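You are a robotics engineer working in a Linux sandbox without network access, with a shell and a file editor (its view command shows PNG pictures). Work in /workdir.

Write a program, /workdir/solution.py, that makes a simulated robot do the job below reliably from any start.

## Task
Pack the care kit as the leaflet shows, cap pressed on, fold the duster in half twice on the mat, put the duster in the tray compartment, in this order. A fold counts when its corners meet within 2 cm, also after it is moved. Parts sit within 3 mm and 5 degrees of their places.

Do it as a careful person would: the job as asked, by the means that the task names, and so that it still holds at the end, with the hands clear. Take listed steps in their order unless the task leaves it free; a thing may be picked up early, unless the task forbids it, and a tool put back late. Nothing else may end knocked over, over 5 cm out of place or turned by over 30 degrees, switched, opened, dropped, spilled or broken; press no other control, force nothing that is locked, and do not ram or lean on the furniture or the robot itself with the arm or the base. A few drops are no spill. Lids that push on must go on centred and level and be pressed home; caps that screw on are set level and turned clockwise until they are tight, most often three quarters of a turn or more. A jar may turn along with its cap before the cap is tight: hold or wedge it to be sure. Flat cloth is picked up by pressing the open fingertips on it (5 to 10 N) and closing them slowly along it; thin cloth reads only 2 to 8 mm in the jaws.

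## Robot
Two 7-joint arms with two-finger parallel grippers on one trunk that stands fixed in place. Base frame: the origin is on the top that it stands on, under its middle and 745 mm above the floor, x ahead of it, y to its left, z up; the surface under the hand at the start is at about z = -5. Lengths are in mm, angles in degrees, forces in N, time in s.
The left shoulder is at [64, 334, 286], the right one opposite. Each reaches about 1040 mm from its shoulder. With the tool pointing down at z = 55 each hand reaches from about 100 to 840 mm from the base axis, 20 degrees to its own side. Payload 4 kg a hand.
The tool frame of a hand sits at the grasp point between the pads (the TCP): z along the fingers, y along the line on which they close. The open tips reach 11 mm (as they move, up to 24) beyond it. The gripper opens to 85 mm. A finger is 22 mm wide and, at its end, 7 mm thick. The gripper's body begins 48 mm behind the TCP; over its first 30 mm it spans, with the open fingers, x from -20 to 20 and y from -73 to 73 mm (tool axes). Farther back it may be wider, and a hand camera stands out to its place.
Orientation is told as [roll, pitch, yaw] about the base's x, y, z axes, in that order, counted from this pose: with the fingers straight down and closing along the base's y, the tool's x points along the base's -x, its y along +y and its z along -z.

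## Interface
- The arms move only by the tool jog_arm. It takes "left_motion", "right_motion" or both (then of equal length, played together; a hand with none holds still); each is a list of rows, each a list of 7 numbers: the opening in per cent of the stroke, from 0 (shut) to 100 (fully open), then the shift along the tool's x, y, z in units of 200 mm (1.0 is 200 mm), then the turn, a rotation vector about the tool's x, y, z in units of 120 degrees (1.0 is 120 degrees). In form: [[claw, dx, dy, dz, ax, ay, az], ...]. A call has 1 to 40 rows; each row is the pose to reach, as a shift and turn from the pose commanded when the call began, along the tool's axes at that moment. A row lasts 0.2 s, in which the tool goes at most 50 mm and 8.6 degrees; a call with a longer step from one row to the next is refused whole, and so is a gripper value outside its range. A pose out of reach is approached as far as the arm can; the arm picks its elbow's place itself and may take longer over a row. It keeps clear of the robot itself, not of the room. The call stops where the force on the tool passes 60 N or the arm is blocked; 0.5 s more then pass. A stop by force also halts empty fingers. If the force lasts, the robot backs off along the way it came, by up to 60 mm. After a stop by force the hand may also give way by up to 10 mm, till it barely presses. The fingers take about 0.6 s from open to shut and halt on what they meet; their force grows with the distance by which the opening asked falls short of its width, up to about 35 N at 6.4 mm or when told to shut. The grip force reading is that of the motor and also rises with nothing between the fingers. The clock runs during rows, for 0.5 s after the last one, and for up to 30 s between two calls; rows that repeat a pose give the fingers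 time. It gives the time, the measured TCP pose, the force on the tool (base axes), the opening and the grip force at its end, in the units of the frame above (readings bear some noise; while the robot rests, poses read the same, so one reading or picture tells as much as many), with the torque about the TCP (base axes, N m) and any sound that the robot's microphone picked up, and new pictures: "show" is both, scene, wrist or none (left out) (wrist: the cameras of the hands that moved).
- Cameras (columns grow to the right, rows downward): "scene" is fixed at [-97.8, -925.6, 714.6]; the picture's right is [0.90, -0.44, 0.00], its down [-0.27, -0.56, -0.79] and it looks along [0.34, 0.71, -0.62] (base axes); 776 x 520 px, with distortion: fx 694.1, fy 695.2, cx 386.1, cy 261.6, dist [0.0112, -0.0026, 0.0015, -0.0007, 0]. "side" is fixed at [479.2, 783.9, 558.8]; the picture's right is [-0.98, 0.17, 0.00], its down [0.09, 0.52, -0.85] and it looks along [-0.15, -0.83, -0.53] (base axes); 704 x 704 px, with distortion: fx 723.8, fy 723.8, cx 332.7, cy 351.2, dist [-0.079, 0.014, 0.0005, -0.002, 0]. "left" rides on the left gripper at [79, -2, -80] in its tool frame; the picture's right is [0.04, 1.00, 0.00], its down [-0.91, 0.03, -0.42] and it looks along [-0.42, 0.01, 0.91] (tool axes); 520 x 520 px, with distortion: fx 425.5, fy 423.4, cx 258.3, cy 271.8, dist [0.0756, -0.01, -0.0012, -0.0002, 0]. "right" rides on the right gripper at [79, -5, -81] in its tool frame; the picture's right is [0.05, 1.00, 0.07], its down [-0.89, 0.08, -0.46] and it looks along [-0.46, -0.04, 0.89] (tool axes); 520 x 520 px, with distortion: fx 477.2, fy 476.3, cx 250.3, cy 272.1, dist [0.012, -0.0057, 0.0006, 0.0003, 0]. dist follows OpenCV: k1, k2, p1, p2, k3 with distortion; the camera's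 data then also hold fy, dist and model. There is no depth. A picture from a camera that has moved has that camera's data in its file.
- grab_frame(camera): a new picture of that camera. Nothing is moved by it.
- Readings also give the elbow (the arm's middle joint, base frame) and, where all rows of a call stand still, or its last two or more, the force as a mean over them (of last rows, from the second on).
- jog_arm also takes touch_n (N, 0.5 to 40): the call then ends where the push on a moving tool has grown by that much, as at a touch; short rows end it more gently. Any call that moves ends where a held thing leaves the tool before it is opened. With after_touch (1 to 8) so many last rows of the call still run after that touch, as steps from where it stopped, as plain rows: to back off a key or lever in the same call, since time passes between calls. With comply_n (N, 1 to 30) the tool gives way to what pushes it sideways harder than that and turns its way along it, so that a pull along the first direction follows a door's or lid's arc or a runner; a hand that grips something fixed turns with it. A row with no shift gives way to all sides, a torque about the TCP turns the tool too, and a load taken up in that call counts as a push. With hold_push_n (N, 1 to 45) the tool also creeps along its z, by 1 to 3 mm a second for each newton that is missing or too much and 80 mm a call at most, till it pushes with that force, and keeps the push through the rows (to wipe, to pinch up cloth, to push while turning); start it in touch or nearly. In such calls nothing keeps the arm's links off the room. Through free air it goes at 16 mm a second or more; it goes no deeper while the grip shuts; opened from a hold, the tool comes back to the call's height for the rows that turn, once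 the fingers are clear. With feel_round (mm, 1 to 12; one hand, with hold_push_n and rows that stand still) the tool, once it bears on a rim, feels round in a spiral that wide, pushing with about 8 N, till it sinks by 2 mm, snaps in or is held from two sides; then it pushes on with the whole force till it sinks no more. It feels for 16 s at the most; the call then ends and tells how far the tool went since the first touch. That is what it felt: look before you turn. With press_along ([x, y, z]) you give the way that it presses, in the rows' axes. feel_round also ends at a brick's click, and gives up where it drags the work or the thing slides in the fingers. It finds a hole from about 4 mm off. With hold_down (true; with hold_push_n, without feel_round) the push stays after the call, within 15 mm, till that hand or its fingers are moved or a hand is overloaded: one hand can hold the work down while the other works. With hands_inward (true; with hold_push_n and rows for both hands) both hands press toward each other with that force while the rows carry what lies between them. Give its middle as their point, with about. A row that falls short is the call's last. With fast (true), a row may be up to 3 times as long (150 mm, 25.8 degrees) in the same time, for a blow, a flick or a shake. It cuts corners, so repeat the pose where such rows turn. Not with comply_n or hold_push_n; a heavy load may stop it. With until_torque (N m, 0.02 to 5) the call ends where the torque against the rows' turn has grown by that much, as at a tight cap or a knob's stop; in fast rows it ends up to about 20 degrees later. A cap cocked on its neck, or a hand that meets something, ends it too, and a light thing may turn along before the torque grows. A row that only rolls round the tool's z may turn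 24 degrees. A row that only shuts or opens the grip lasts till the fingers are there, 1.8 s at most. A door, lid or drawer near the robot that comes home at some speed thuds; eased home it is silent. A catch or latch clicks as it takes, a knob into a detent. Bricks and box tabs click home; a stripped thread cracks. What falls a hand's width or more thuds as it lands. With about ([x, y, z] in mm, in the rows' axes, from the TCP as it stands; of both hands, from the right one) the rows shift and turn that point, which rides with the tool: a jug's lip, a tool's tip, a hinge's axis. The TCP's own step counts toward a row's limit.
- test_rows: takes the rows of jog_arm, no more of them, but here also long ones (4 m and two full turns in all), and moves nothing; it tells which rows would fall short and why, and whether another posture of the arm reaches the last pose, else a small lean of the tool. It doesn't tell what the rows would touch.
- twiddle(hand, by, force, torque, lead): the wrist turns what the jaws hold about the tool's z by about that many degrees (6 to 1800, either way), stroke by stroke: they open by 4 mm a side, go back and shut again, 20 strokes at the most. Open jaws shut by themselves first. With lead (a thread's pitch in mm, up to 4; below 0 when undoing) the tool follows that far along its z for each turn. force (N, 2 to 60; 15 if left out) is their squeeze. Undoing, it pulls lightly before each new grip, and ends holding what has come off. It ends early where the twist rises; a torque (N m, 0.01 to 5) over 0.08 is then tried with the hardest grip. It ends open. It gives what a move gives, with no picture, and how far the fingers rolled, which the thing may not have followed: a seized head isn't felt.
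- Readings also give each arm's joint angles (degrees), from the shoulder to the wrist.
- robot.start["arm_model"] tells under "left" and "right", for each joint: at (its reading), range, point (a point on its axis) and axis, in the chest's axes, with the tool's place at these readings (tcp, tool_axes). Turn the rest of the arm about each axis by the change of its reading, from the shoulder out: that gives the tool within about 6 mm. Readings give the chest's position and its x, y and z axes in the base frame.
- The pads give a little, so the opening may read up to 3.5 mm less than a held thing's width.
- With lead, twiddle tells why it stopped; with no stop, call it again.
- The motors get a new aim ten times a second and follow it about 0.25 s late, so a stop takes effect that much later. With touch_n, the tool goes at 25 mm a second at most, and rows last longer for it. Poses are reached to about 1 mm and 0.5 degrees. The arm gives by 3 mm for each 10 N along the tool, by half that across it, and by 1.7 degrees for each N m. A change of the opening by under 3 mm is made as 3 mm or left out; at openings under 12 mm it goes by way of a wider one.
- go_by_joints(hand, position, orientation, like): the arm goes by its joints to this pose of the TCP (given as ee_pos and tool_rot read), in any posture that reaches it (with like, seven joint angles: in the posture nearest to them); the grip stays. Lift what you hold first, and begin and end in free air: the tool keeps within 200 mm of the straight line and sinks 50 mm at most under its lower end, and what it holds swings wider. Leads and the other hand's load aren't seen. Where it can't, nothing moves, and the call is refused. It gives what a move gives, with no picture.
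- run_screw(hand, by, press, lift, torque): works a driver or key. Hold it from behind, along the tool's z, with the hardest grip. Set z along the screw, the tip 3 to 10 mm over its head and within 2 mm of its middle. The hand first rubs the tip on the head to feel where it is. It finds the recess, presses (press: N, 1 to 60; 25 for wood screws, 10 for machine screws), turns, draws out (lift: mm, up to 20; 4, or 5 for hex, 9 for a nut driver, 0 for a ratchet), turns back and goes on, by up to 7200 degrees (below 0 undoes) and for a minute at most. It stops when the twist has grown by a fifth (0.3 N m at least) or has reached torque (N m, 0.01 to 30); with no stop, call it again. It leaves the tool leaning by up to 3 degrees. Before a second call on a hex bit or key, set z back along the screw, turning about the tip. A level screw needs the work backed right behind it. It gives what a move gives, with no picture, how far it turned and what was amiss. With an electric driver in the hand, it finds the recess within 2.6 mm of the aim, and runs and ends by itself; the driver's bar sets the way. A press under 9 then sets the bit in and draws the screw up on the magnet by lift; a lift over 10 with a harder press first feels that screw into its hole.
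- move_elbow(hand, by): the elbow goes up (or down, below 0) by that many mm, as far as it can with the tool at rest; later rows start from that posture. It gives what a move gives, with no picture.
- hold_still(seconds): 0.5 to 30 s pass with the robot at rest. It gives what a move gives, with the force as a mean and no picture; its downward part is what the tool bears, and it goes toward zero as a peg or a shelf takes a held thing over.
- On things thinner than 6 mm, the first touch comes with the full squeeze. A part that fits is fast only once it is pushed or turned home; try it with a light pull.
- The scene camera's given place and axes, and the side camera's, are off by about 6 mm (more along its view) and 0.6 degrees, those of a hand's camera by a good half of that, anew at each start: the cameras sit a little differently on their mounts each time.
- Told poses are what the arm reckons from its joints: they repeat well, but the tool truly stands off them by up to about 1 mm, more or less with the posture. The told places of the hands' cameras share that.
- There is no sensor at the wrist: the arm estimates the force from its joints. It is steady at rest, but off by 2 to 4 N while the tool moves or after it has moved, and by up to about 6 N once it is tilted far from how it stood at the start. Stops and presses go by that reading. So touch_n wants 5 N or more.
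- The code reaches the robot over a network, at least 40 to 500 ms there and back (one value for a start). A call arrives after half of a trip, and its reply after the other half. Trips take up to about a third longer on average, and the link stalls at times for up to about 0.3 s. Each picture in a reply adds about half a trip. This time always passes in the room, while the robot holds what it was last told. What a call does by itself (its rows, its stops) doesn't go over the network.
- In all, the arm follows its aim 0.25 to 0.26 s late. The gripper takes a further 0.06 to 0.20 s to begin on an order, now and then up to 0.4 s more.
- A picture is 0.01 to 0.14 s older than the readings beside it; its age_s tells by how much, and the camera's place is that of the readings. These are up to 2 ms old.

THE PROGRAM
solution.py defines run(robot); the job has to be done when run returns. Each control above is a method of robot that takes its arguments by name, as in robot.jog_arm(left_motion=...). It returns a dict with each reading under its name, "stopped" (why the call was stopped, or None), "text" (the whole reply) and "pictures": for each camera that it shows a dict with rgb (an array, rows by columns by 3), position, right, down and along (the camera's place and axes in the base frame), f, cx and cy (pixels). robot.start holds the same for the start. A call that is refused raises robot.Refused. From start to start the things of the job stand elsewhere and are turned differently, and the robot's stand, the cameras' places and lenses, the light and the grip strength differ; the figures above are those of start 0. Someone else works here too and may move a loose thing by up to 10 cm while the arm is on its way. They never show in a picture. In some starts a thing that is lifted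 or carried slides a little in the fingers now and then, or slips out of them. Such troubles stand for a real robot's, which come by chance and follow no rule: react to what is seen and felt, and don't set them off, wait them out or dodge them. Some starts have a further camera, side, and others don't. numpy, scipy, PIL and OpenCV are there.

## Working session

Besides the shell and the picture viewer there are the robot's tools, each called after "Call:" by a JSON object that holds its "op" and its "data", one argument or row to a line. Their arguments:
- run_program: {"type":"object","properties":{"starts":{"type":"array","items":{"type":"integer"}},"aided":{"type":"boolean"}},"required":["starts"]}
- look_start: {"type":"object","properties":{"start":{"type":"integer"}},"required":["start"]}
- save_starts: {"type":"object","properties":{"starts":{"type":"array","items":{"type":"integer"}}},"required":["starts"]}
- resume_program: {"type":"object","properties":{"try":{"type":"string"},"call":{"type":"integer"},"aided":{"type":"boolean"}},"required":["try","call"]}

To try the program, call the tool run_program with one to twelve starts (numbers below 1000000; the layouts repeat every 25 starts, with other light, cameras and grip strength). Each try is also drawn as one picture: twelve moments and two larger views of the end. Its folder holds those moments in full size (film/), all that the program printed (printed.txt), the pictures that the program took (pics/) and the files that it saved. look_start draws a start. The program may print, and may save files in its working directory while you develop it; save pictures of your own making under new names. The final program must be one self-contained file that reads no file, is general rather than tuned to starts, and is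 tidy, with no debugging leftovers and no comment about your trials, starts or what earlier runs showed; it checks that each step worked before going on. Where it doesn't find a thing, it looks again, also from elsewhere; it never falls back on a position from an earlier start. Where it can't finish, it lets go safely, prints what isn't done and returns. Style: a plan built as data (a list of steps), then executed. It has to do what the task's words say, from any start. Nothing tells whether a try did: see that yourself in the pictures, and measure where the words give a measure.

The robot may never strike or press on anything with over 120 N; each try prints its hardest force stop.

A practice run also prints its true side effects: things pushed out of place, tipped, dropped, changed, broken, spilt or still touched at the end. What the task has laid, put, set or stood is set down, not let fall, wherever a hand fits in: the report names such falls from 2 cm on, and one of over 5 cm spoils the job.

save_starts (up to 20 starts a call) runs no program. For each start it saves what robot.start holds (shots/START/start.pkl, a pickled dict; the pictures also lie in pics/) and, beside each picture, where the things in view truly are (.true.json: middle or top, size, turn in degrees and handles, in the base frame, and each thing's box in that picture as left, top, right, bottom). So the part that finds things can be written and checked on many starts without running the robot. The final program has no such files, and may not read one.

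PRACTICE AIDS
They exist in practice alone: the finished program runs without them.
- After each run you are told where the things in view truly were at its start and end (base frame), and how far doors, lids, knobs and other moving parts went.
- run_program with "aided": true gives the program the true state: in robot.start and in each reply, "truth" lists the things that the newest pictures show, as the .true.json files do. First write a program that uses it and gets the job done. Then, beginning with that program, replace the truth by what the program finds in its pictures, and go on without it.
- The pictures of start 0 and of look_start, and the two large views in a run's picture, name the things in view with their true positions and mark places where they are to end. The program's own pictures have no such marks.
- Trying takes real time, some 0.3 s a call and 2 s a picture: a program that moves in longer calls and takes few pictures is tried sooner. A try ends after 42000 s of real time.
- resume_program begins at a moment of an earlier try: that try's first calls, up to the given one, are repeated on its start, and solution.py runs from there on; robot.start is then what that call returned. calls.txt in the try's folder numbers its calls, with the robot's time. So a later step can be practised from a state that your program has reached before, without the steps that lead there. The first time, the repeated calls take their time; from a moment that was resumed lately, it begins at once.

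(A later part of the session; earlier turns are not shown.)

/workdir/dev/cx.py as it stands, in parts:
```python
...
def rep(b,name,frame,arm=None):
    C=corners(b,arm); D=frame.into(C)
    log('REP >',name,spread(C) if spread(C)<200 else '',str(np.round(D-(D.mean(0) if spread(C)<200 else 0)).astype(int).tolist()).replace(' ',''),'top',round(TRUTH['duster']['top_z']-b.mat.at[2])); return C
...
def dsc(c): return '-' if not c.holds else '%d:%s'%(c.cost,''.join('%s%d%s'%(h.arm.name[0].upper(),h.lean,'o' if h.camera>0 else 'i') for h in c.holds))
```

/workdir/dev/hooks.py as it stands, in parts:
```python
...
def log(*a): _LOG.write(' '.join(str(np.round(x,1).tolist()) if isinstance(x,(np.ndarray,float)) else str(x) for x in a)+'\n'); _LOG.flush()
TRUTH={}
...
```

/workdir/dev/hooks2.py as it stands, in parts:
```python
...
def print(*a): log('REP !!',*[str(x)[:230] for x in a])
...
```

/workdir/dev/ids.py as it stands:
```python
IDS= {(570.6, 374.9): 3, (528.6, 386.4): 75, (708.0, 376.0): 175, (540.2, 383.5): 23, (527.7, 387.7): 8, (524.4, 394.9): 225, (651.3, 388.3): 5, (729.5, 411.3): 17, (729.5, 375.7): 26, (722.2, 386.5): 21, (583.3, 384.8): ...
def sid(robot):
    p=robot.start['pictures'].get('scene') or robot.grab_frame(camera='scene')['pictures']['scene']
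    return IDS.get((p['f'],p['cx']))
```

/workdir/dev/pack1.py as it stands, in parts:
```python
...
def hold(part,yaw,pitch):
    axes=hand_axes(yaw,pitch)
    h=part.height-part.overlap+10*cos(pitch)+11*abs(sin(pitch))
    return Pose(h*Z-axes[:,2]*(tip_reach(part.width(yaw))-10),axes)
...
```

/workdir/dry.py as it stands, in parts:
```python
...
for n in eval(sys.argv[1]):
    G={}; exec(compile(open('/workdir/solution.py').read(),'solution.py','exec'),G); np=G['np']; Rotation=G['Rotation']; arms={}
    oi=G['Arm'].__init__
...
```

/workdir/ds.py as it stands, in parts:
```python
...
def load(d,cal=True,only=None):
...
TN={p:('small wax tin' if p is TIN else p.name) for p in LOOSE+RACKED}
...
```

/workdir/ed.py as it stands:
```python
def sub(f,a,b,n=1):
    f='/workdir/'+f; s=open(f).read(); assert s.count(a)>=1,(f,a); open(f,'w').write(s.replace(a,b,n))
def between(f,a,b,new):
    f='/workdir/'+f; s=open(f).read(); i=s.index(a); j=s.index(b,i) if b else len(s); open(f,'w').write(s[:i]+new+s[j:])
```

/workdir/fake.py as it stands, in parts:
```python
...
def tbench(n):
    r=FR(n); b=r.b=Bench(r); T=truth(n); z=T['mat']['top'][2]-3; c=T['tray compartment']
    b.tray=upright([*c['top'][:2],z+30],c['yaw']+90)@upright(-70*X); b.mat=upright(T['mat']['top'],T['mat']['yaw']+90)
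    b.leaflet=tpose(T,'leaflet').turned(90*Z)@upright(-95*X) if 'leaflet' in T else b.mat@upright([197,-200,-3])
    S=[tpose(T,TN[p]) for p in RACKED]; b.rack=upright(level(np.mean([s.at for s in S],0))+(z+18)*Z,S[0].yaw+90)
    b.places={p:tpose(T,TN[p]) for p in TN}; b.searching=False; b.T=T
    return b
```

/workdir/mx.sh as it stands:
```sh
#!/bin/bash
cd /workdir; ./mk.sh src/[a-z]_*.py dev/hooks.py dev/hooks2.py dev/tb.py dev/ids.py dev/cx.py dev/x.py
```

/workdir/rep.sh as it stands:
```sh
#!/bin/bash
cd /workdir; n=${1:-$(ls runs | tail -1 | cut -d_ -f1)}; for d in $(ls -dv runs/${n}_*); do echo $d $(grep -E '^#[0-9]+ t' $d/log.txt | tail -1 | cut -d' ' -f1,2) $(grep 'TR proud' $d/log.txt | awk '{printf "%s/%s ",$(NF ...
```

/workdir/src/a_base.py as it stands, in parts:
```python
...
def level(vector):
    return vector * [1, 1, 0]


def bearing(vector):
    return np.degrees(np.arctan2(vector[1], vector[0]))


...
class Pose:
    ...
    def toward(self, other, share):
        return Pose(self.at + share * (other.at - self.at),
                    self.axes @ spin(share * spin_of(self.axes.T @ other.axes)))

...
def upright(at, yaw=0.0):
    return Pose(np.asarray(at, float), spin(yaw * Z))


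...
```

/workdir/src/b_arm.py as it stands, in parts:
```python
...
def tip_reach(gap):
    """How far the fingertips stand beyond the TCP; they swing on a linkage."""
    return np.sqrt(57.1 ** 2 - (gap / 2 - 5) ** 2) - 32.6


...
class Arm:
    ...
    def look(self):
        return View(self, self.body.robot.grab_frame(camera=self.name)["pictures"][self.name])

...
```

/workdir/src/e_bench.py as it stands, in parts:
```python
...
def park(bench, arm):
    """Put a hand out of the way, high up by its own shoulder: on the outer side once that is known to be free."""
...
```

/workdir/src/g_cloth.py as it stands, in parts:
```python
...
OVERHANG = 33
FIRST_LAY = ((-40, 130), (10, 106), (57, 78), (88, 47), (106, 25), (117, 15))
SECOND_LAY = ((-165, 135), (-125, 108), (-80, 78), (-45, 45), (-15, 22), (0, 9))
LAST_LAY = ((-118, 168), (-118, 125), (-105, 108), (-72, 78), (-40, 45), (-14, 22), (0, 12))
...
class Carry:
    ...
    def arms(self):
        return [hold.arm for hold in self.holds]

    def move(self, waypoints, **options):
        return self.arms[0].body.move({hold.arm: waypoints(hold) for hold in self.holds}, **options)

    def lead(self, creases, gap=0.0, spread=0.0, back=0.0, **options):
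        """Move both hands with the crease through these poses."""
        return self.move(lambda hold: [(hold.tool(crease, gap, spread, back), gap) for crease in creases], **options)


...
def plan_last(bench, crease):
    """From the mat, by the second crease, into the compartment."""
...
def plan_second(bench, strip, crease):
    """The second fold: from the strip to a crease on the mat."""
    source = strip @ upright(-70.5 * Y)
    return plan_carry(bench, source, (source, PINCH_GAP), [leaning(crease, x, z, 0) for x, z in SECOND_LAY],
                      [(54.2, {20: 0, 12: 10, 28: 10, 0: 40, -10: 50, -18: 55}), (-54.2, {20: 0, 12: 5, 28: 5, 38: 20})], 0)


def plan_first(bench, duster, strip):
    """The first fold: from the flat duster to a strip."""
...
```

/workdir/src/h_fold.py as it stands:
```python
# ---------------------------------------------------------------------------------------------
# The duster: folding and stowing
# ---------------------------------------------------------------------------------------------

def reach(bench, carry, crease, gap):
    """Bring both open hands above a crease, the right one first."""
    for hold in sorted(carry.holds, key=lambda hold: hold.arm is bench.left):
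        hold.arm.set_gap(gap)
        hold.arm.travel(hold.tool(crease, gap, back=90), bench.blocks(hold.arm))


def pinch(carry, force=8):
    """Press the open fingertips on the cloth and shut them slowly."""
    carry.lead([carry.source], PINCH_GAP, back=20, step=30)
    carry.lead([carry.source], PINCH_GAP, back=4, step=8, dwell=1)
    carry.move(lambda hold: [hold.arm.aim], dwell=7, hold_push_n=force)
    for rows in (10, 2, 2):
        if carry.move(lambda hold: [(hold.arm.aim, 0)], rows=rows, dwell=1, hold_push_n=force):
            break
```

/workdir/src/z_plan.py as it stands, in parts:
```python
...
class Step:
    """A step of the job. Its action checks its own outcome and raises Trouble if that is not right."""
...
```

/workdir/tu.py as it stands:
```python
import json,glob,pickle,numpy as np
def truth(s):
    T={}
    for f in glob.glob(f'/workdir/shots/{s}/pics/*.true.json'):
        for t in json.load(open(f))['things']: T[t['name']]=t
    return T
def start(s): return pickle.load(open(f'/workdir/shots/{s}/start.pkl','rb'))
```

Call:
{"op": "run_program", "data": {
  "starts": [0,25,50,75],
  "aided": true
}}

```text
start 0: the program ran to its end; ended at 130 s after 52 calls; force stops 0; side effects: none; picture: runs/038_start0/film.png
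truly, at the start (base frame, mm): small wax tin middle [188.0, -312.0, 9.0], turned 12.0 degrees; cork block middle [263.0, -353.0, 12.0], turned -151.0 degrees; oil bottle middle [489.0, -401.0, 37.0], turned 14.0 degrees; wax brush middle [296.0, -426.0, 44.0], turned -85.0 degrees; beech wax stick middle [396.0, -418.0, 29.0], turned -85.0 degrees; walnut wax stick middle [446.0, -413.0, 29.0], turned -85.0 degrees; white wax stick middle [346.0, -422.0, 29.0], turned -85.0 degrees; bottle cap middle [341.0, -558.0, 4.0], turned 50.0 degrees; duster middle [384.0, 146.0, 0.0], its own corners [[222.0, 251.0, -1.0], [274.0, -15.0, -1.0], [547.0, 39.0, -1.0], [495.0, 305.0, -1.0]], 99% lying open; mat top [373.0, 133.0, -2.0], turned -85.0 degrees; tray compartment top [469.0, -162.0, 1.0], turned -82.0 degrees; wooden tray middle [400.0, -171.0, 10.0], turned -82.0 degrees; leaflet middle [680.0, -34.0, 128.0], turned -85.0 degrees
truly, at the end (base frame, mm): small wax tin middle [188.0, -312.0, 9.0], turned 12.0 degrees; cork block middle [263.0, -353.0, 12.0], turned -151.0 degrees; oil bottle middle [489.0, -401.0, 37.0], turned 14.0 degrees; wax brush middle [296.0, -426.0, 44.0], turned -85.0 degrees; beech wax stick middle [396.0, -418.0, 29.0], turned -85.0 degrees; walnut wax stick middle [446.0, -413.0, 29.0], turned -85.0 degrees; white wax stick middle [346.0, -422.0, 29.0], turned -85.0 degrees; bottle cap middle [341.0, -558.0, 4.0], turned 50.0 degrees; duster middle [390.0, 206.0, 12.0], its own corners [[370.0, 299.0, -1.0], [370.0, 302.0, 0.0], [318.0, 196.0, -1.0], [417.0, 160.0, -1.0]], 26% lying open; mat top [373.0, 133.0, -2.0], turned -85.0 degrees; tray compartment top [469.0, -162.0, 1.0], turned -82.0 degrees; leaflet middle [680.0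, -34.0, 128.0], turned -85.0 degrees; wooden tray middle [400.0, -171.0, 10.0], turned -82.0 degrees

start 25: the program ran to its end; ended at 131 s after 52 calls; force stops 0; side effects: none; picture: runs/038_start25/film.png
truly, at the start (base frame, mm): small wax tin middle [188.0, -312.0, 9.0], turned 12.0 degrees; cork block middle [263.0, -353.0, 12.0], turned -151.0 degrees; oil bottle middle [489.0, -401.0, 37.0], turned 14.0 degrees; wax brush middle [296.0, -426.0, 44.0], turned -85.0 degrees; beech wax stick middle [396.0, -418.0, 29.0], turned -85.0 degrees; walnut wax stick middle [446.0, -413.0, 29.0], turned -85.0 degrees; white wax stick middle [346.0, -422.0, 29.0], turned -85.0 degrees; bottle cap middle [341.0, -558.0, 4.0], turned 50.0 degrees; duster middle [384.0, 146.0, 0.0], its own corners [[222.0, 251.0, -1.0], [274.0, -15.0, -1.0], [547.0, 39.0, -1.0], [495.0, 305.0, -1.0]], 99% lying open; mat top [373.0, 133.0, -2.0], turned -85.0 degrees; tray compartment top [469.0, -162.0, 1.0], turned -82.0 degrees; leaflet middle [680.0, -34.0, 128.0], turned -85.0 degrees; wooden tray middle [400.0, -171.0, 10.0], turned -82.0 degrees
truly, at the end (base frame, mm): small wax tin middle [188.0, -312.0, 9.0], turned 12.0 degrees; cork block middle [263.0, -353.0, 12.0], turned -151.0 degrees; oil bottle middle [489.0, -401.0, 37.0], turned 14.0 degrees; wax brush middle [296.0, -426.0, 44.0], turned -85.0 degrees; beech wax stick middle [396.0, -418.0, 29.0], turned -85.0 degrees; walnut wax stick middle [446.0, -413.0, 29.0], turned -85.0 degrees; white wax stick middle [346.0, -422.0, 29.0], turned -85.0 degrees; bottle cap middle [341.0, -558.0, 4.0], turned 50.0 degrees; duster middle [391.0, 206.0, 14.0], its own corners [[366.0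, 290.0, -1.0], [366.0, 303.0, -1.0], [321.0, 187.0, -1.0], [421.0, 178.0, -1.0]], 25% lying open; mat top [373.0, 133.0, -2.0], turned -85.0 degrees; tray compartment top [469.0, -162.0, 1.0], turned -82.0 degrees; leaflet middle [680.0, -34.0, 128.0], turned -85.0 degrees; wooden tray middle [400.0, -171.0, 10.0], turned -82.0 degrees

start 50: the program ran to its end; ended at 134 s after 52 calls; force stops 0; side effects: none; picture: runs/038_start50/film.png
truly, at the start (base frame, mm): small wax tin middle [188.0, -312.0, 9.0], turned 12.0 degrees; cork block middle [263.0, -353.0, 12.0], turned -151.0 degrees; oil bottle middle [489.0, -401.0, 37.0], turned 14.0 degrees; wax brush middle [296.0, -426.0, 44.0], turned -85.0 degrees; beech wax stick middle [396.0, -418.0, 29.0], turned -85.0 degrees; walnut wax stick middle [446.0, -413.0, 29.0], turned -85.0 degrees; white wax stick middle [346.0, -422.0, 29.0], turned -85.0 degrees; bottle cap middle [341.0, -558.0, 4.0], turned 50.0 degrees; duster middle [384.0, 146.0, 0.0], its own corners [[222.0, 251.0, -1.0], [274.0, -15.0, -1.0], [547.0, 39.0, -1.0], [495.0, 305.0, -1.0]], 99% lying open; mat top [373.0, 133.0, -2.0], turned -85.0 degrees; tray compartment top [469.0, -162.0, 1.0], turned -82.0 degrees; leaflet middle [680.0, -34.0, 128.0], turned -85.0 degrees; wooden tray middle [400.0, -171.0, 10.0], turned -82.0 degrees
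truly, at the end (base frame, mm): small wax tin middle [188.0, -312.0, 9.0], turned 12.0 degrees; cork block middle [263.0, -353.0, 12.0], turned -151.0 degrees; oil bottle middle [489.0, -401.0, 37.0], turned 14.0 degrees; wax brush middle [296.0, -426.0, 44.0], turned -85.0 degrees; beech wax stick middle [396.0, -418.0, 29.0], turned -85.0 degrees; walnut wax stick middle [446.0, -413.0, 29.0], turned -85.0 degrees; white wax stick middle [346.0, -422.0, 29.0], turned -85.0 degrees; bottle cap middle [341.0, -558.0, 4.0], turned 50.0 degrees; duster middle [416.0, 236.0, 1.0], its own corners [[379.0, 285.0, -1.0], [403.0, 327.0, 0.0], [408.0, 356.0, -4.0], [374.0, 317.0, -1.0]], 34% lying open; mat top [373.0, 133.0, -2.0], turned -85.0 degrees; tray compartment top [469.0, -162.0, 1.0], turned -82.0 degrees; leaflet middle [680.0, -34.0, 128.0], turned -85.0 degrees; wooden tray middle [400.0, -171.0, 10.0], turned -82.0 degrees

start 75: the program ran to its end; ended at 126 s after 52 calls; force stops 0; side effects: none; picture: runs/038_start75/film.png
truly, at the start (base frame, mm): small wax tin middle [188.0, -312.0, 9.0], turned 12.0 degrees; cork block middle [263.0, -353.0, 12.0], turned -151.0 degrees; oil bottle middle [489.0, -401.0, 37.0], turned 14.0 degrees; wax brush middle [296.0, -426.0, 44.0], turned -85.0 degrees; beech wax stick middle [396.0, -418.0, 29.0], turned -85.0 degrees; walnut wax stick middle [446.0, -413.0, 29.0], turned -85.0 degrees; white wax stick middle [346.0, -422.0, 29.0], turned -85.0 degrees; bottle cap middle [341.0, -558.0, 4.0], turned 50.0 degrees; duster middle [384.0, 146.0, 0.0], its own corners [[222.0, 251.0, -1.0], [274.0, -15.0, -1.0], [547.0, 39.0, -1.0], [495.0, 305.0, -1.0]], 99% lying open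; mat top [373.0, 133.0, -2.0], turned -85.0 degrees; tray compartment top [469.0, -161.0, 1.0], turned -82.0 degrees; leaflet middle [680.0, -34.0, 128.0], turned -85.0 degrees; wooden tray middle [400.0, -171.0, 10.0], turned -82.0 degrees
truly, at the end (base frame, mm): small wax tin middle [188.0, -312.0, 9.0], turned 12.0 degrees; cork block middle [263.0, -353.0, 12.0], turned -151.0 degrees; oil bottle middle [489.0, -401.0, 37.0], turned 14.0 degrees; wax brush middle [296.0, -426.0, 44.0], turned -85.0 degrees; beech wax stick middle [396.0, -418.0, 29.0], turned -85.0 degrees; walnut wax stick middle [446.0, -413.0, 29.0], turned -85.0 degrees; white wax stick middle [346.0, -422.0, 29.0], turned -85.0 degrees; bottle cap middle [341.0, -558.0, 4.0], turned 50.0 degrees; duster middle [386.0, 200.0, 11.0], its own corners [[372.0, 307.0, -1.0], [373.0, 314.0, 0.0], [337.0, 163.0, -1.0], [401.0, 158.0, -1.0]], 29% lying open; mat top [373.0, 133.0, -2.0], turned -85.0 degrees; tray compartment top [469.0, -161.0, 1.0], turned -82.0 degrees; leaflet middle [680.0, -34.0, 128.0], turned -85.0 degrees; wooden tray middle [400.0, -171.0, 10.0], turned -82.0 degrees
```

```bash
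cd /workdir && ./rep.sh
```

```text
runs/038_start0 #51 t130.2
> fold1  [[138,4,2],[-140,2,2],[-143,2,1],[135,4,1]] top 5
> drag 3.7  [[142,-1,1],[-135,0,1],[-139,0,0],[139,0,0]] top 5
> drag 3.2  [[141,-1,1],[-135,0,1],[-139,0,0],[139,0,0]] top 5
> drag 3.2  [[141,-1,1],[-135,0,1],[-139,0,0],[139,0,0]] top 5
> gaps 2.0 1.6
> hang 163 [[2,31,12],[-11,34,15],[-76,-41,-14],[86,-23,-14]] top 166
> laid 150 [[-24,55,0],[-25,57,1],[-28,-61,0],[77,-51,0]] top 51
runs/038_start25 #51 t130.4
> fold1  [[137,4,2],[-141,2,2],[-144,1,1],[134,5,1]] top 5
> drag 5.7  [[141,-1,1],[-135,0,1],[-139,0,0],[139,0,0]] top 6
> drag 5.2  [[141,-1,2],[-135,0,1],[-139,0,0],[139,0,0]] top 6
> drag 5.2  [[141,-1,2],[-135,-1,1],[-139,0,0],[139,0,0]] top 7
> gaps 1.9 1.7
> hang 171 [[3,34,12],[-20,41,16],[-76,-49,-14],[93,-26,-14]] top 166
> laid 137 [[-24,45,0],[-29,56,0],[-21,-68,0],[74,-34,0]] top 52
runs/038_start50 #51 t134.1
> fold1  [[142,-14,7],[-137,-14,4],[-140,-16,1],[130,20,2]] top 15
> drag -8.5  [[141,-32,6],[-133,7,4],[-136,0,0],[135,0,0]] top 18
> drag -4.3  [[141,-32,5],[-132,8,4],[-136,0,0],[136,1,0]] top 18
> drag -3.8  [[141,-33,6],[-132,8,4],[-136,0,0],[136,1,0]] top 18
> gaps 6.3 3.3
> hang 79 [[13,-38,2],[-23,10,8],[-10,38,2],[20,-10,-10]] top 168
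> laid 77 [[4,-38,0],[8,10,2],[1,39,-2],[-14,-11,0]] top 18
runs/038_start75 #51 t126.2
> fold1  [[139,3,2],[-139,4,2],[-142,3,1],[136,4,1]] top 11
> drag 5.2  [[141,-1,1],[-135,1,1],[-139,0,0],[139,0,0]] top 6
> drag 4.7  [[141,-1,1],[-135,1,1],[-139,0,0],[139,0,0]] top 6
> drag 4.7  [[141,-1,1],[-135,1,1],[-139,0,0],[139,0,0]] top 7
> gaps 2.0 1.6
> hang 132 [[4,47,14],[-13,47,15],[-61,-55,-14],[70,-39,-14]] top 167
> laid 158 [[-29,65,0],[-31,72,1],[0,-80,0],[60,-57,0]] top 44
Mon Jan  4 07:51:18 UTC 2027
```

```bash
cd /workdir && cat > sh.py <<'F'
# sh.py run 'starts' 'pic indices' size cols [crop x0 y0 x1 y1]
import sys,pickle,cv2,numpy as np
o=[]; size=int(sys.argv[4]); cols=int(sys.argv[5])
for s in eval(sys.argv[2]):
    D=pickle.load(open('runs/%03d_start%d/data.pkl'%(int(sys.argv[1]),s),'rb'))
    for i in eval(sys.argv[3]):
        im=cv2.imdecode(D[i]['pic']['rgb'],1)[...,::-1]
        if len(sys.argv)>6: x0,y0,x1,y1=map(int,sys.argv[6:10]); im=im[y0:y1,x0:x1]
        im=cv2.resize(im,(size,size*im.shape[0]//im.shape[1]),interpolation=cv2.INTER_AREA); cv2.putText(im,'%d:%d #%d'%(s,i,D[i]['n']),(2,12),0,.42,(0,0,255),1); o.append(im)
while len(o)%cols: o.append(o[0]*0)
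cv2.imwrite('v/m.png',np.vstack([np.hstack(o[i:i+cols]) for i in range(0,len(o),cols)]))
F
python3 sh.py 38 '(0,50,75)' '(-4,-3)' 260 6 90 60 430 400; sed -n '/^def run/,$p' runs/027_start0/solution.py | cut -c1-260; grep -h REP runs/027_*/log.txt | cut -c1-120 | head -30
```

```text
REP fold1 [[138, 3, -2], [-140, 4, -2], [-142, 3, -3], [137, 1, -3]]
REP end [[104.0, 0.0], [-101.0, 0.0], [-101.0, -0.0], [98.0, -0.0]]
REP fold1 [[139, 5, -2], [-139, 3, -2], [-141, 2, -3], [138, 1, -3]]
REP end [[108.0, 1.0], [-102.0, 1.0], [-105.0, 0.0], [102.0, -1.0]]
REP fold1 [[140, 0, -2], [-139, 4, -2], [-141, 3, -3], [138, -1, -3]]
REP end [[86.0, 1.0], [-84.0, -1.0], [-86.0, 1.0], [84.0, -1.0]]sed: can't read runs/027_start0/solution.py: No such file or directory
```

View /workdir/v/m.png

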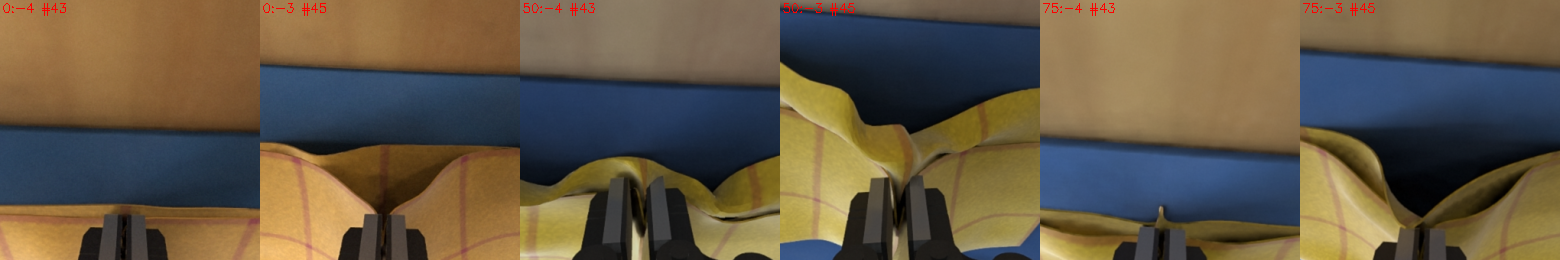

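```bash
cd /workdir && grep -E '^#(9|10|11|12|13|14) ' runs/038_start0/log.txt | sed 's/q \[.*//' | cut -c1-150;  grep -E '^#(4[0-6]) ' runs/038_start0/log.txt | sed 's/q \[.*//' | cut -c1-150
```

```text
#9 t33.0 jog l  [362.1, 255.5, 37.7] [0.1, 0.0, 101.4] F [-0.3, -1.3, -1.3] gap 55.2 0.0 
#9 t33.0 jog r  [406.6, 34.0, 37.2] [0.0, -0.1, -78.9] F [0.5, 1.3, 0.3] gap 55.2 0.0 
#10 t34.1 jog l  [362.3, 255.4, 21.7] [0.0, 0.0, 101.3] F [0.3, 0.5, -0.5] gap 55.2 0.0 
#10 t34.1 jog r  [406.3, 33.6, 21.5] [0.1, -0.1, -78.8] F [-0.2, 0.6, 0.7] gap 55.2 0.2 
#11 t36.3 jog l {'hold_push_n': 8} [362.5, 255.5, 19.4] [0.0, 0.0, 101.4] F [-0.4, 0.0, 7.7] gap 56.0 1.7 
#11 t36.3 jog r {'hold_push_n': 8} [406.4, 33.9, 19.8] [0.0, -0.1, -78.9] F [-1.3, -0.5, 7.5] gap 55.5 1.5 
#12 t40.8 jog l {'hold_push_n': 8} [363.6, 255.3, 23.6] [0.0, -0.2, 101.3] F [0.1, -1.4, 8.6] gap 2.0 35.1 
#12 t40.8 jog r {'hold_push_n': 8} [408.0, 35.8, 23.7] [0.4, 0.1, -78.8] F [-1.0, 0.9, 8.7] gap 2.0 34.9 
#13 t43.4 jog l  [360.9, 259.8, 169.4] [0.3, 0.3, 101.3] F [-0.2, 0.0, -0.2] gap 2.0 34.3 
#13 t43.4 jog r  [405.9, 29.9, 167.9] [-0.3, 0.0, -78.8] F [1.0, -0.4, 0.1] gap 2.0 34.7 
#14 t48.2 jog l  [506.2, 328.0, 147.4] [19.9, 0.0, 4.9] F [-0.5, -1.1, -2.2] gap 2.0 34.2 
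#14 t48.2 jog r  [275.8, 305.3, 145.9] [-19.8, -0.4, -174.7] F [-0.1, 0.7, -0.1] gap 2.0 34.2 
#40 t101.1 jog l  [391.0, 285.7, 24.5] [0.0, -20.0, -84.6] F [0.1, 0.2, 0.9] gap 55.2 0.1 
#40 t101.1 jog r  [402.6, 154.6, 25.2] [-0.1, -19.9, 95.3] F [-0.4, -0.3, 0.1] gap 55.5 0.0 
#41 t103.3 jog l {'hold_push_n': 8} [390.9, 284.5, 21.8] [0.1, -19.9, -84.6] F [0.5, 2.5, 8.3] gap 55.5 1.8 
#41 t103.3 jog r {'hold_push_n': 8} [403.4, 156.6, 21.9] [-0.1, -19.8, 95.3] F [-1.0, -2.7, 7.9] gap 56.0 1.1 
#42 t112.8 jog l {'hold_push_n': 8} [391.6, 285.6, 25.6] [0.4, -20.0, -85.0] F [0.3, 1.5, 7.8] gap 2.0 34.3 
#42 t112.8 jog r {'hold_push_n': 8} [403.4, 158.0, 25.6] [0.0, -20.3, 95.5] F [-1.3, -0.1, 8.2] gap 1.6 34.4 
#43 PIC left exp
#44 t114.4 jog l  [389.8, 286.4, 63.4] [-0.3, -20.2, -84.5] F [1.5, -3.0, -0.6] gap 2.0 35.0 
#44 t114.4 jog r  [401.6, 153.1, 61.1] [0.0, -19.9, 95.2] F [-0.8, 4.7, 0.4] gap 1.6 34.2 
#45 PIC left exp
#46 t117.1 jog l  [390.1, 286.5, 173.6] [-0.3, -20.2, -84.3] F [1.5, -3.7, -0.2] gap 2.0 34.5 
#46 t117.1 jog r  [401.5, 153.9, 170.5] [0.0, -19.8, 95.2] F [-0.8, 3.0, -0.6] gap 1.6 34.3 
```

```bash
cd /workdir && cat > /tmp/t6.py <<'F'
exec(open('/workdir/fake.py').read())
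R={}
for n in eval(sys.argv[1]):
    b=tbench(n); b.packed=list(TN)
    for k in product((0,50),(-60,20),(0,-30,-60,-90)):
        cr=b.mat@upright([*k[:2],0],k[2])@upright(68*X)
        R[n,k]=(plan_second(b,b.mat@upright([35,223,0]),cr).cost,plan_last(b,cr).cost)
pickle.dump(R,open(sys.argv[2],'wb'))
F
python3 /tmp/t6.py 'range(13)' /tmp/a.pk & python3 /tmp/t6.py 'range(13,25)' /tmp/b.pk; wait; python3 - <<'F'
import pickle,numpy as np
R=pickle.load(open('/tmp/a.pk','rb'))|pickle.load(open('/tmp/b.pk','rb'))
for k in sorted({k for _,k in R}):
    print('%-15s'%str(k),*['%2s'%('-' if sum(R[n,k])>999 else int(sum(R[n,k]))) for n in range(25)])
F
```

```text
(0, -60, -90)    -  -  -  -  -  -  -  -  -  -  -  -  -  -  -  -  -  -  -  -  -  -  -  -  -
(0, -60, -60)   19  -  - 21  - 12  - 14 15 18  8 15  -  -  - 18  -  - 16 20 20  - 19 22  -
(0, -60, -30)   14 18 18 17 20  9  - 10 13 14 10  9  - 12  - 15 24 16 13 18 16  - 15 17 18
(0, -60, 0)      7  7 10 23 18 19 13 14 17 24  4  1  - 11  - 16 10 14 57 13 23  - 19 16  8
(0, 20, -90)     -  -  -  -  -  -  -  -  -  -  -  -  -  -  -  -  -  -  -  -  -  -  -  -  -
(0, 20, -60)    17  -  - 16  - 16  -  9 12 14  - 11  - 14  - 12  - 16  - 16 15  - 14  - 14
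(0, 20, -30)    12 13 13 12 17  7 21  8  9 11  6  7  -  7 26 14 22 13 11 11 12  - 14 12 12
(0, 20, 0)      13  7  8 54 50 15 13 47 16 53  3  8  -  8 16 27 10 15 72 15 53  - 53 10  7
(50, -60, -90)   -  -  -  -  -  -  -  -  -  -  -  -  -  -  - 22  -  -  -  -  -  - 22  -  -
(50, -60, -60)   -  -  -  -  -  -  -  -  -  -  -  -  -  -  -  -  -  -  -  -  -  -  -  -  -
(50, -60, -30)   -  -  -  -  -  -  -  -  -  -  -  -  -  -  -  -  -  -  -  -  -  -  -  -  -
(50, -60, 0)     -  -  -  -  -  -  -  -  -  -  -  -  -  -  -  -  -  -  -  -  -  -  -  -  -
(50, 20, -90)    -  -  -  -  -  -  -  -  -  -  -  -  -  -  -  -  -  -  -  -  -  -  -  -  -
(50, 20, -60)    -  -  -  -  -  -  -  -  -  -  -  -  -  -  -  -  -  -  -  -  -  -  -  -  -
(50, 20, -30)    -  -  -  -  -  -  -  -  -  -  -  -  -  -  -  -  -  -  -  -  -  -  -  -  -
(50, 20, 0)      -  -  -  -  -  -  -  -  -  -  -  -  -  -  -  -  -  -  -  -  -  -  -  -  -
```

```bash
cd /workdir && python3 - <<'F'
from ed import *
between('src/h_fold.py',"def pinch(",None,'''def ease(carry, rise):
    """Take the pressing hands up until they are free."""
    carry.move(lambda hold: [hold.arm.aim + rise * Z], rows=3, dwell=1)
    for arm in carry.arms:
        arm.aim = arm.pose


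def pinch(carry, gap, travel, force=8, clear=2):
    """Press the open fingertips on the cloth, draw it up into a pleat, ease off and shut on the pleat."""
    carry.lead([carry.source], gap, back=20, step=30)
    carry.lead([carry.source], gap, back=4, step=8, dwell=1)
    carry.move(lambda hold: [hold.arm.aim], dwell=7, hold_push_n=force)
    for rows in (10, 2, 2):
        if carry.move(lambda hold: [(hold.arm.aim, max(0, gap - 2 * travel))], rows=rows, dwell=1, hold_push_n=force):
            break
    if 2 * travel < gap:
        carry.arms[0].look()
        pressed = {arm: arm.pose @ upright((tip_reach(arm.gap) - tip_reach(0)) * Z) for arm in carry.arms}
        ease(carry, 7)
        carry.move(lambda hold: [(pressed[hold.arm] + clear * Z, 0)], rows=5, dwell=2)
    else:
        ease(carry, 7)
    carry.arms[0].look()


def lay(carry, spread):
    above = carry.source + 150 * Z
    carry.lead([above.toward(carry.path[0], share) for share in np.linspace(0, 1, 19)[1:]], 0, spread, step=25, dwell=3)
    carry.lead(carry.path[1:], 0, spread, step=12)


''')
sub('src/g_cloth.py',"FIRST_LAY = ((-40, 130), (10, 106), (57, 78), (88, 47), (106, 25), (117, 15))","FIRST_LAY = ((-40, 127), (10, 103), (57, 75), (88, 44), (106, 22), (117, 12))")
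sub('src/g_cloth.py',"SECOND_LAY = ((-165, 135), (-125, 108), (-80, 78), (-45, 45), (-15, 22), (0, 9))","SECOND_LAY = ((-165, 128), (-125, 101), (-80, 71), (-45, 38), (-15, 15), (0, 4))")
F
cat > dev/x.py <<'F'

def exp(b,attempt):
    S=sid(b.body.robot); off,G1,T1,off2,G2,T2,F={0:(4,62,20,0,60,21,8),25:(-4,62,22,3,60,22,10),50:(6,64,21,0,55,22,8),75:(0,62,21,-3,62,20,12),100:(3,58,22,0,55,28,8)}[S]
    C=np.array(TRUTH['duster']['own_corners']); du=upright(level(C.mean(0))+b.mat.at[2]*Z,bearing(C[3]-C[0]))@upright(-off*X)
    strip=b.mat@upright([35,223,0]); c=plan_first(b,du,strip); L=b.left
    reach(b,c,c.source,G1); pinch(c,G1,T1); g=L.gap,b.right.gap
    c.lead([c.source+150*Z],spread=3,step=15); lay(c,3); c.lead([c.path[-1]+10*Z+-3*strip.axes[:,1]],45,3,rows=4); c.lead([c.path[-1]+10*Z],45,3,100,step=25)
    C=rep(b,'fold1 %s %s'%g,strip); park(b,b.left)
    if 'DRY' not in globals(): strip=upright(level(C.mean(0))+(b.mat.at[2])*Z,bearing(C[3]-C[2]))
    c=plan_second(b,strip@upright(off2*X),b.mat@upright([0,20,0],-30)@upright(68*X)); src=c.source; reach(b,c,src,G2)
    pinch(c,G2,T2,F); log('REP > gaps',dsc(c),L.gap,b.right.gap)
    c.lead([src+40*Z],spread=2,step=12); L.look()
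    c.lead([src+150*Z],spread=2,step=12); rep(b,'hang',strip,L)
    lay(c,2); c.lead([c.path[-1]+3*Z],26,2,rows=4); c.lead([c.path[-1]+60*Z],75,2,step=15,dwell=3); rep(b,'laid',c.path[-1],L)
PLAN=[Step('t',cloth_bench),Step('x',exp,(),1)]
F
sed -i "s/G={}; exec/G={'DRY':1}; exec/" dry.py; ./mx.sh; python3 dry.py '(0,100)'
```

```text
0 slack 11.8 [] 
100 slack 11.8 [] 
```

Call:
{"op": "run_program", "data": {
  "starts": [0,25,50,75,100],
  "aided": true
}}

```text
start 0: the program ran to its end; ended at 116 s after 44 calls; force stops 0; side effects: none; picture: runs/039_start0/film.png
truly, at the start (base frame, mm): small wax tin middle [188.0, -312.0, 9.0], turned 12.0 degrees; cork block middle [263.0, -353.0, 12.0], turned -151.0 degrees; oil bottle middle [489.0, -401.0, 37.0], turned 14.0 degrees; wax brush middle [296.0, -426.0, 44.0], turned -85.0 degrees; beech wax stick middle [396.0, -418.0, 29.0], turned -85.0 degrees; walnut wax stick middle [446.0, -413.0, 29.0], turned -85.0 degrees; white wax stick middle [346.0, -422.0, 29.0], turned -85.0 degrees; bottle cap middle [341.0, -558.0, 4.0], turned 50.0 degrees; duster middle [384.0, 146.0, 0.0], its own corners [[222.0, 251.0, -1.0], [274.0, -15.0, -1.0], [547.0, 39.0, -1.0], [495.0, 305.0, -1.0]], 99% lying open; mat top [373.0, 133.0, -2.0], turned -85.0 degrees; tray compartment top [469.0, -162.0, 1.0], turned -82.0 degrees; wooden tray middle [400.0, -171.0, 10.0], turned -82.0 degrees; leaflet middle [680.0, -34.0, 128.0], turned -85.0 degrees
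truly, at the end (base frame, mm): small wax tin middle [188.0, -312.0, 9.0], turned 12.0 degrees; cork block middle [263.0, -353.0, 12.0], turned -151.0 degrees; oil bottle middle [489.0, -401.0, 37.0], turned 14.0 degrees; wax brush middle [296.0, -426.0, 44.0], turned -85.0 degrees; beech wax stick middle [396.0, -418.0, 29.0], turned -85.0 degrees; walnut wax stick middle [446.0, -413.0, 29.0], turned -85.0 degrees; white wax stick middle [346.0, -422.0, 29.0], turned -85.0 degrees; bottle cap middle [341.0, -558.0, 4.0], turned 50.0 degrees; duster middle [405.0, 183.0, 3.0], its own corners [[413.0, 262.0, -1.0], [373.0, 250.0, 9.0], [356.0, 250.0, -1.0], [437.0, 279.0, 5.0]], 29% lying open; mat top [373.0, 133.0, -2.0], turned -85.0 degrees; tray compartment top [469.0, -162.0, 1.0], turned -82.0 degrees; wooden tray middle [400.0, -171.0, 10.0], turned -82.0 degrees; leaflet middle [680.0, -34.0, 128.0], turned -85.0 degrees

start 25: the program ran to its end; ended at 110 s after 44 calls; force stops 0; side effects: none; picture: runs/039_start25/film.png
truly, at the start (base frame, mm): small wax tin middle [188.0, -312.0, 9.0], turned 12.0 degrees; cork block middle [263.0, -353.0, 12.0], turned -151.0 degrees; oil bottle middle [489.0, -401.0, 37.0], turned 14.0 degrees; wax brush middle [296.0, -426.0, 44.0], turned -85.0 degrees; beech wax stick middle [396.0, -418.0, 29.0], turned -85.0 degrees; walnut wax stick middle [446.0, -413.0, 29.0], turned -85.0 degrees; white wax stick middle [346.0, -422.0, 29.0], turned -85.0 degrees; bottle cap middle [341.0, -558.0, 4.0], turned 50.0 degrees; duster middle [384.0, 146.0, 0.0], its own corners [[222.0, 251.0, -1.0], [274.0, -15.0, -1.0], [547.0, 39.0, -1.0], [495.0, 305.0, -1.0]], 99% lying open;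 mat top [373.0, 133.0, -2.0], turned -85.0 degrees; tray compartment top [469.0, -162.0, 1.0], turned -82.0 degrees; leaflet middle [680.0, -34.0, 128.0], turned -85.0 degrees; wooden tray middle [400.0, -171.0, 10.0], turned -82.0 degrees
truly, at the end (base frame, mm): small wax tin middle [188.0, -312.0, 9.0], turned 12.0 degrees; cork block middle [263.0, -353.0, 12.0], turned -151.0 degrees; oil bottle middle [489.0, -401.0, 37.0], turned 14.0 degrees; wax brush middle [296.0, -426.0, 44.0], turned -85.0 degrees; beech wax stick middle [396.0, -418.0, 29.0], turned -85.0 degrees; walnut wax stick middle [446.0, -413.0, 29.0], turned -85.0 degrees; white wax stick middle [346.0, -422.0, 29.0], turned -85.0 degrees; bottle cap middle [341.0, -558.0, 4.0], turned 50.0 degrees; duster middle [392.0, 194.0, 19.0], its own corners [[353.0, 250.0, 2.0], [378.0, 260.0, 14.0], [371.0, 264.0, 13.0], [353.0, 233.0, 18.0]], 18% lying open; mat top [373.0, 133.0, -2.0], turned -85.0 degrees; tray compartment top [469.0, -162.0, 1.0], turned -82.0 degrees; wooden tray middle [400.0, -171.0, 10.0], turned -82.0 degrees; leaflet middle [680.0, -34.0, 128.0], turned -85.0 degrees

start 50: the program ran to its end; ended at 109 s after 45 calls; force stops 0; side effects: none; picture: runs/039_start50/film.png
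truly, at the start (base frame, mm): small wax tin middle [188.0, -312.0, 9.0], turned 12.0 degrees; cork block middle [263.0, -353.0, 12.0], turned -151.0 degrees; oil bottle middle [489.0, -401.0, 37.0], turned 14.0 degrees; wax brush middle [296.0, -426.0, 44.0], turned -85.0 degrees; beech wax stick middle [396.0, -418.0, 29.0], turned -85.0 degrees; walnut wax stick middle [446.0, -413.0, 29.0], turned -85.0 degrees; white wax stick middle [346.0, -422.0, 29.0], turned -85.0 degrees; bottle cap middle [341.0, -558.0, 4.0], turned 50.0 degrees; duster middle [384.0, 146.0, 0.0], its own corners [[222.0, 251.0, -1.0], [274.0, -15.0, -1.0], [547.0, 39.0, -1.0], [495.0, 305.0, -1.0]], 99% lying open; mat top [373.0, 133.0, -2.0], turned -85.0 degrees; tray compartment top [469.0, -162.0, 1.0], turned -82.0 degrees; leaflet middle [680.0, -34.0, 128.0], turned -85.0 degrees; wooden tray middle [400.0, -171.0, 10.0], turned -82.0 degrees
truly, at the end (base frame, mm): small wax tin middle [188.0, -312.0, 9.0], turned 12.0 degrees; cork block middle [263.0, -353.0, 12.0], turned -151.0 degrees; oil bottle middle [489.0, -401.0, 37.0], turned 14.0 degrees; wax brush middle [296.0, -426.0, 44.0], turned -85.0 degrees; beech wax stick middle [396.0, -418.0, 29.0], turned -85.0 degrees; walnut wax stick middle [446.0, -413.0, 29.0], turned -85.0 degrees; white wax stick middle [346.0, -422.0, 29.0], turned -85.0 degrees; bottle cap middle [341.0, -558.0, 4.0], turned 50.0 degrees; duster middle [389.0, 230.0, 11.0], its own corners [[390.0, 252.0, 15.0], [377.0, 259.0, 26.0], [402.0, 351.0, 12.0], [473.0, 216.0, -1.0]], 28% lying open; mat top [373.0, 133.0, -2.0], turned -85.0 degrees; tray compartment top [469.0, -162.0, 1.0], turned -82.0 degrees; wooden tray middle [400.0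, -171.0, 10.0], turned -82.0 degrees; leaflet middle [680.0, -34.0, 128.0], turned -85.0 degrees

start 75: the program ran to its end; ended at 109 s after 44 calls; force stops 0; side effects: none; picture: runs/039_start75/film.png
truly, at the start (base frame, mm): small wax tin middle [188.0, -312.0, 9.0], turned 12.0 degrees; cork block middle [263.0, -353.0, 12.0], turned -151.0 degrees; oil bottle middle [489.0, -401.0, 37.0], turned 14.0 degrees; wax brush middle [296.0, -426.0, 44.0], turned -85.0 degrees; beech wax stick middle [396.0, -418.0, 29.0], turned -85.0 degrees; walnut wax stick middle [446.0, -413.0, 29.0], turned -85.0 degrees; white wax stick middle [346.0, -422.0, 29.0], turned -85.0 degrees; bottle cap middle [341.0, -558.0, 4.0], turned 50.0 degrees; duster middle [384.0, 146.0, 0.0], its own corners [[222.0, 251.0, -1.0], [274.0, -15.0, -1.0], [547.0, 39.0, -1.0], [495.0, 305.0, -1.0]], 99% lying open; mat top [373.0, 133.0, -2.0], turned -85.0 degrees; tray compartment top [469.0, -161.0, 1.0], turned -82.0 degrees; leaflet middle [680.0, -34.0, 128.0], turned -85.0 degrees; wooden tray middle [400.0, -171.0, 10.0], turned -82.0 degrees
truly, at the end (base frame, mm): small wax tin middle [188.0, -312.0, 9.0], turned 12.0 degrees; cork block middle [263.0, -353.0, 12.0], turned -151.0 degrees; oil bottle middle [489.0, -401.0, 37.0], turned 14.0 degrees; wax brush middle [296.0, -426.0, 44.0], turned -85.0 degrees; beech wax stick middle [396.0, -418.0, 29.0], turned -85.0 degrees; walnut wax stick middle [446.0, -413.0, 29.0], turned -85.0 degrees; white wax stick middle [346.0, -422.0, 29.0], turned -85.0 degrees; bottle cap middle [341.0, -558.0, 4.0], turned 50.0 degrees; duster middle [373.0, 148.0, 8.0], its own corners [[355.0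, 224.0, -1.0], [390.0, 260.0, -1.0], [303.0, 230.0, 0.0], [346.0, 152.0, -1.0]], 33% lying open; mat top [373.0, 133.0, -2.0], turned -85.0 degrees; tray compartment top [469.0, -161.0, 1.0], turned -82.0 degrees; wooden tray middle [400.0, -171.0, 10.0], turned -82.0 degrees; leaflet middle [680.0, -34.0, 128.0], turned -85.0 degrees

start 100: the program ran to its end; ended at 121 s after 42 calls; force stops 0; side effects: none; picture: runs/039_start100/film.png
truly, at the start (base frame, mm): small wax tin middle [188.0, -312.0, 9.0], turned 12.0 degrees; cork block middle [263.0, -353.0, 12.0], turned -151.0 degrees; oil bottle middle [489.0, -401.0, 37.0], turned 14.0 degrees; wax brush middle [296.0, -426.0, 44.0], turned -85.0 degrees; beech wax stick middle [396.0, -418.0, 29.0], turned -85.0 degrees; walnut wax stick middle [446.0, -413.0, 29.0], turned -85.0 degrees; white wax stick middle [346.0, -422.0, 29.0], turned -85.0 degrees; bottle cap middle [341.0, -558.0, 4.0], turned 50.0 degrees; duster middle [384.0, 146.0, 0.0], its own corners [[222.0, 251.0, -1.0], [274.0, -15.0, -1.0], [547.0, 39.0, -1.0], [495.0, 305.0, -1.0]], 99% lying open; mat top [373.0, 133.0, -2.0], turned -85.0 degrees; tray compartment top [469.0, -161.0, 1.0], turned -82.0 degrees; wooden tray middle [400.0, -171.0, 10.0], turned -82.0 degrees; leaflet middle [680.0, -34.0, 128.0], turned -85.0 degrees
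truly, at the end (base frame, mm): small wax tin middle [188.0, -312.0, 9.0], turned 12.0 degrees; cork block middle [263.0, -353.0, 12.0], turned -151.0 degrees; oil bottle middle [489.0, -401.0, 37.0], turned 14.0 degrees; wax brush middle [296.0, -426.0, 44.0], turned -85.0 degrees; beech wax stick middle [396.0, -418.0, 29.0], turned -85.0 degrees; walnut wax stick middle [446.0, -413.0, 29.0], turned -85.0 degrees; white wax stick middle [346.0, -422.0, 29.0], turned -85.0 degrees; bottle cap middle [341.0, -558.0, 4.0], turned 50.0 degrees; duster middle [391.0, 155.0, 3.0], its own corners [[372.0, 239.0, -1.0], [368.0, 245.0, 0.0], [350.0, 244.0, -1.0], [341.0, 228.0, -1.0]], 28% lying open; mat top [373.0, 133.0, -2.0], turned -85.0 degrees; tray compartment top [469.0, -161.0, 1.0], turned -82.0 degrees; wooden tray middle [400.0, -171.0, 10.0], turned -82.0 degrees; leaflet middle [680.0, -34.0, 128.0], turned -85.0 degrees
```

```bash
cd /workdir && ./rep.sh; python3 sh.py 39 '(0,25,50,75,100)' '(-5,-4,-3,-2,-1)' 220 5 90 60 430 400
```

```text
runs/039_start0 #43 t116.3
> fold1 2.0 2.0  [[142,-15,2],[-136,-12,2],[-142,-15,-2],[136,-14,-2]] top 11
> gaps 2:L20oR20i 3.6 0.0
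> hang 80 [[35,11,11],[-35,-24,1],[-3,-9,-25],[2,22,13]] top 177
> laid 86 [[16,9,-4],[-15,-18,6],[-31,-26,-4],[30,35,2]] top 35
runs/039_start25 #43 t109.8
> fold1 6.0 1.9  [[150,2,-2],[-128,22,-2],[-140,-14,-1],[136,-16,-2]] top 17
> gaps 2:L20oR20i 1.9 0.0
> hang 38 [[0,3,-14],[0,9,16],[-2,12,2],[2,-23,-4]] top 169
> laid 37 [[-9,-6,-10],[9,13,2],[1,14,1],[-2,-22,6]] top 62
runs/039_start50 #44 t109.3
> fold1 2.2 1.9  [[141,-17,15],[-137,-17,16],[-142,-33,-2],[134,-33,-2]] top 17
> gaps 2:L20oR20i 1.9 0.0
> hang  [[-6,27,42],[0,17,31],[-139,-7,-2],[131,-1,-1]] top 169
> laid 153 [[-11,-25,2],[-26,-24,13],[-42,70,-1],[79,-22,-14]] top 45
runs/039_start75 #43 t108.7
> fold1 8.8 7.6  [[141,4,-1],[-137,6,-2],[-144,1,-2],[136,5,-2]] top 13
> gaps 2:L20oR20i 11.2 5.6
> hang 133 [[23,12,14],[-1,56,30],[-51,-5,-22],[29,-63,-22]] top 170
> laid 117 [[3,10,0],[19,57,0],[-47,-7,1],[25,-60,0]] top 53
runs/039_start100 #41 t120.2
> fold1 2.0 2.0  [[140,5,-1],[-140,3,-2],[-143,0,-2],[135,4,-2]] top 14
> gaps 2:L20oR20i 2.4 1.5
> hang 34 [[9,11,14],[-13,6,6],[-7,-6,-11],[11,-11,-10]] top 171
> laid 33 [[13,6,0],[7,10,1],[-9,1,0],[-11,-17,0]] top 22
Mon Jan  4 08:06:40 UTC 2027
```

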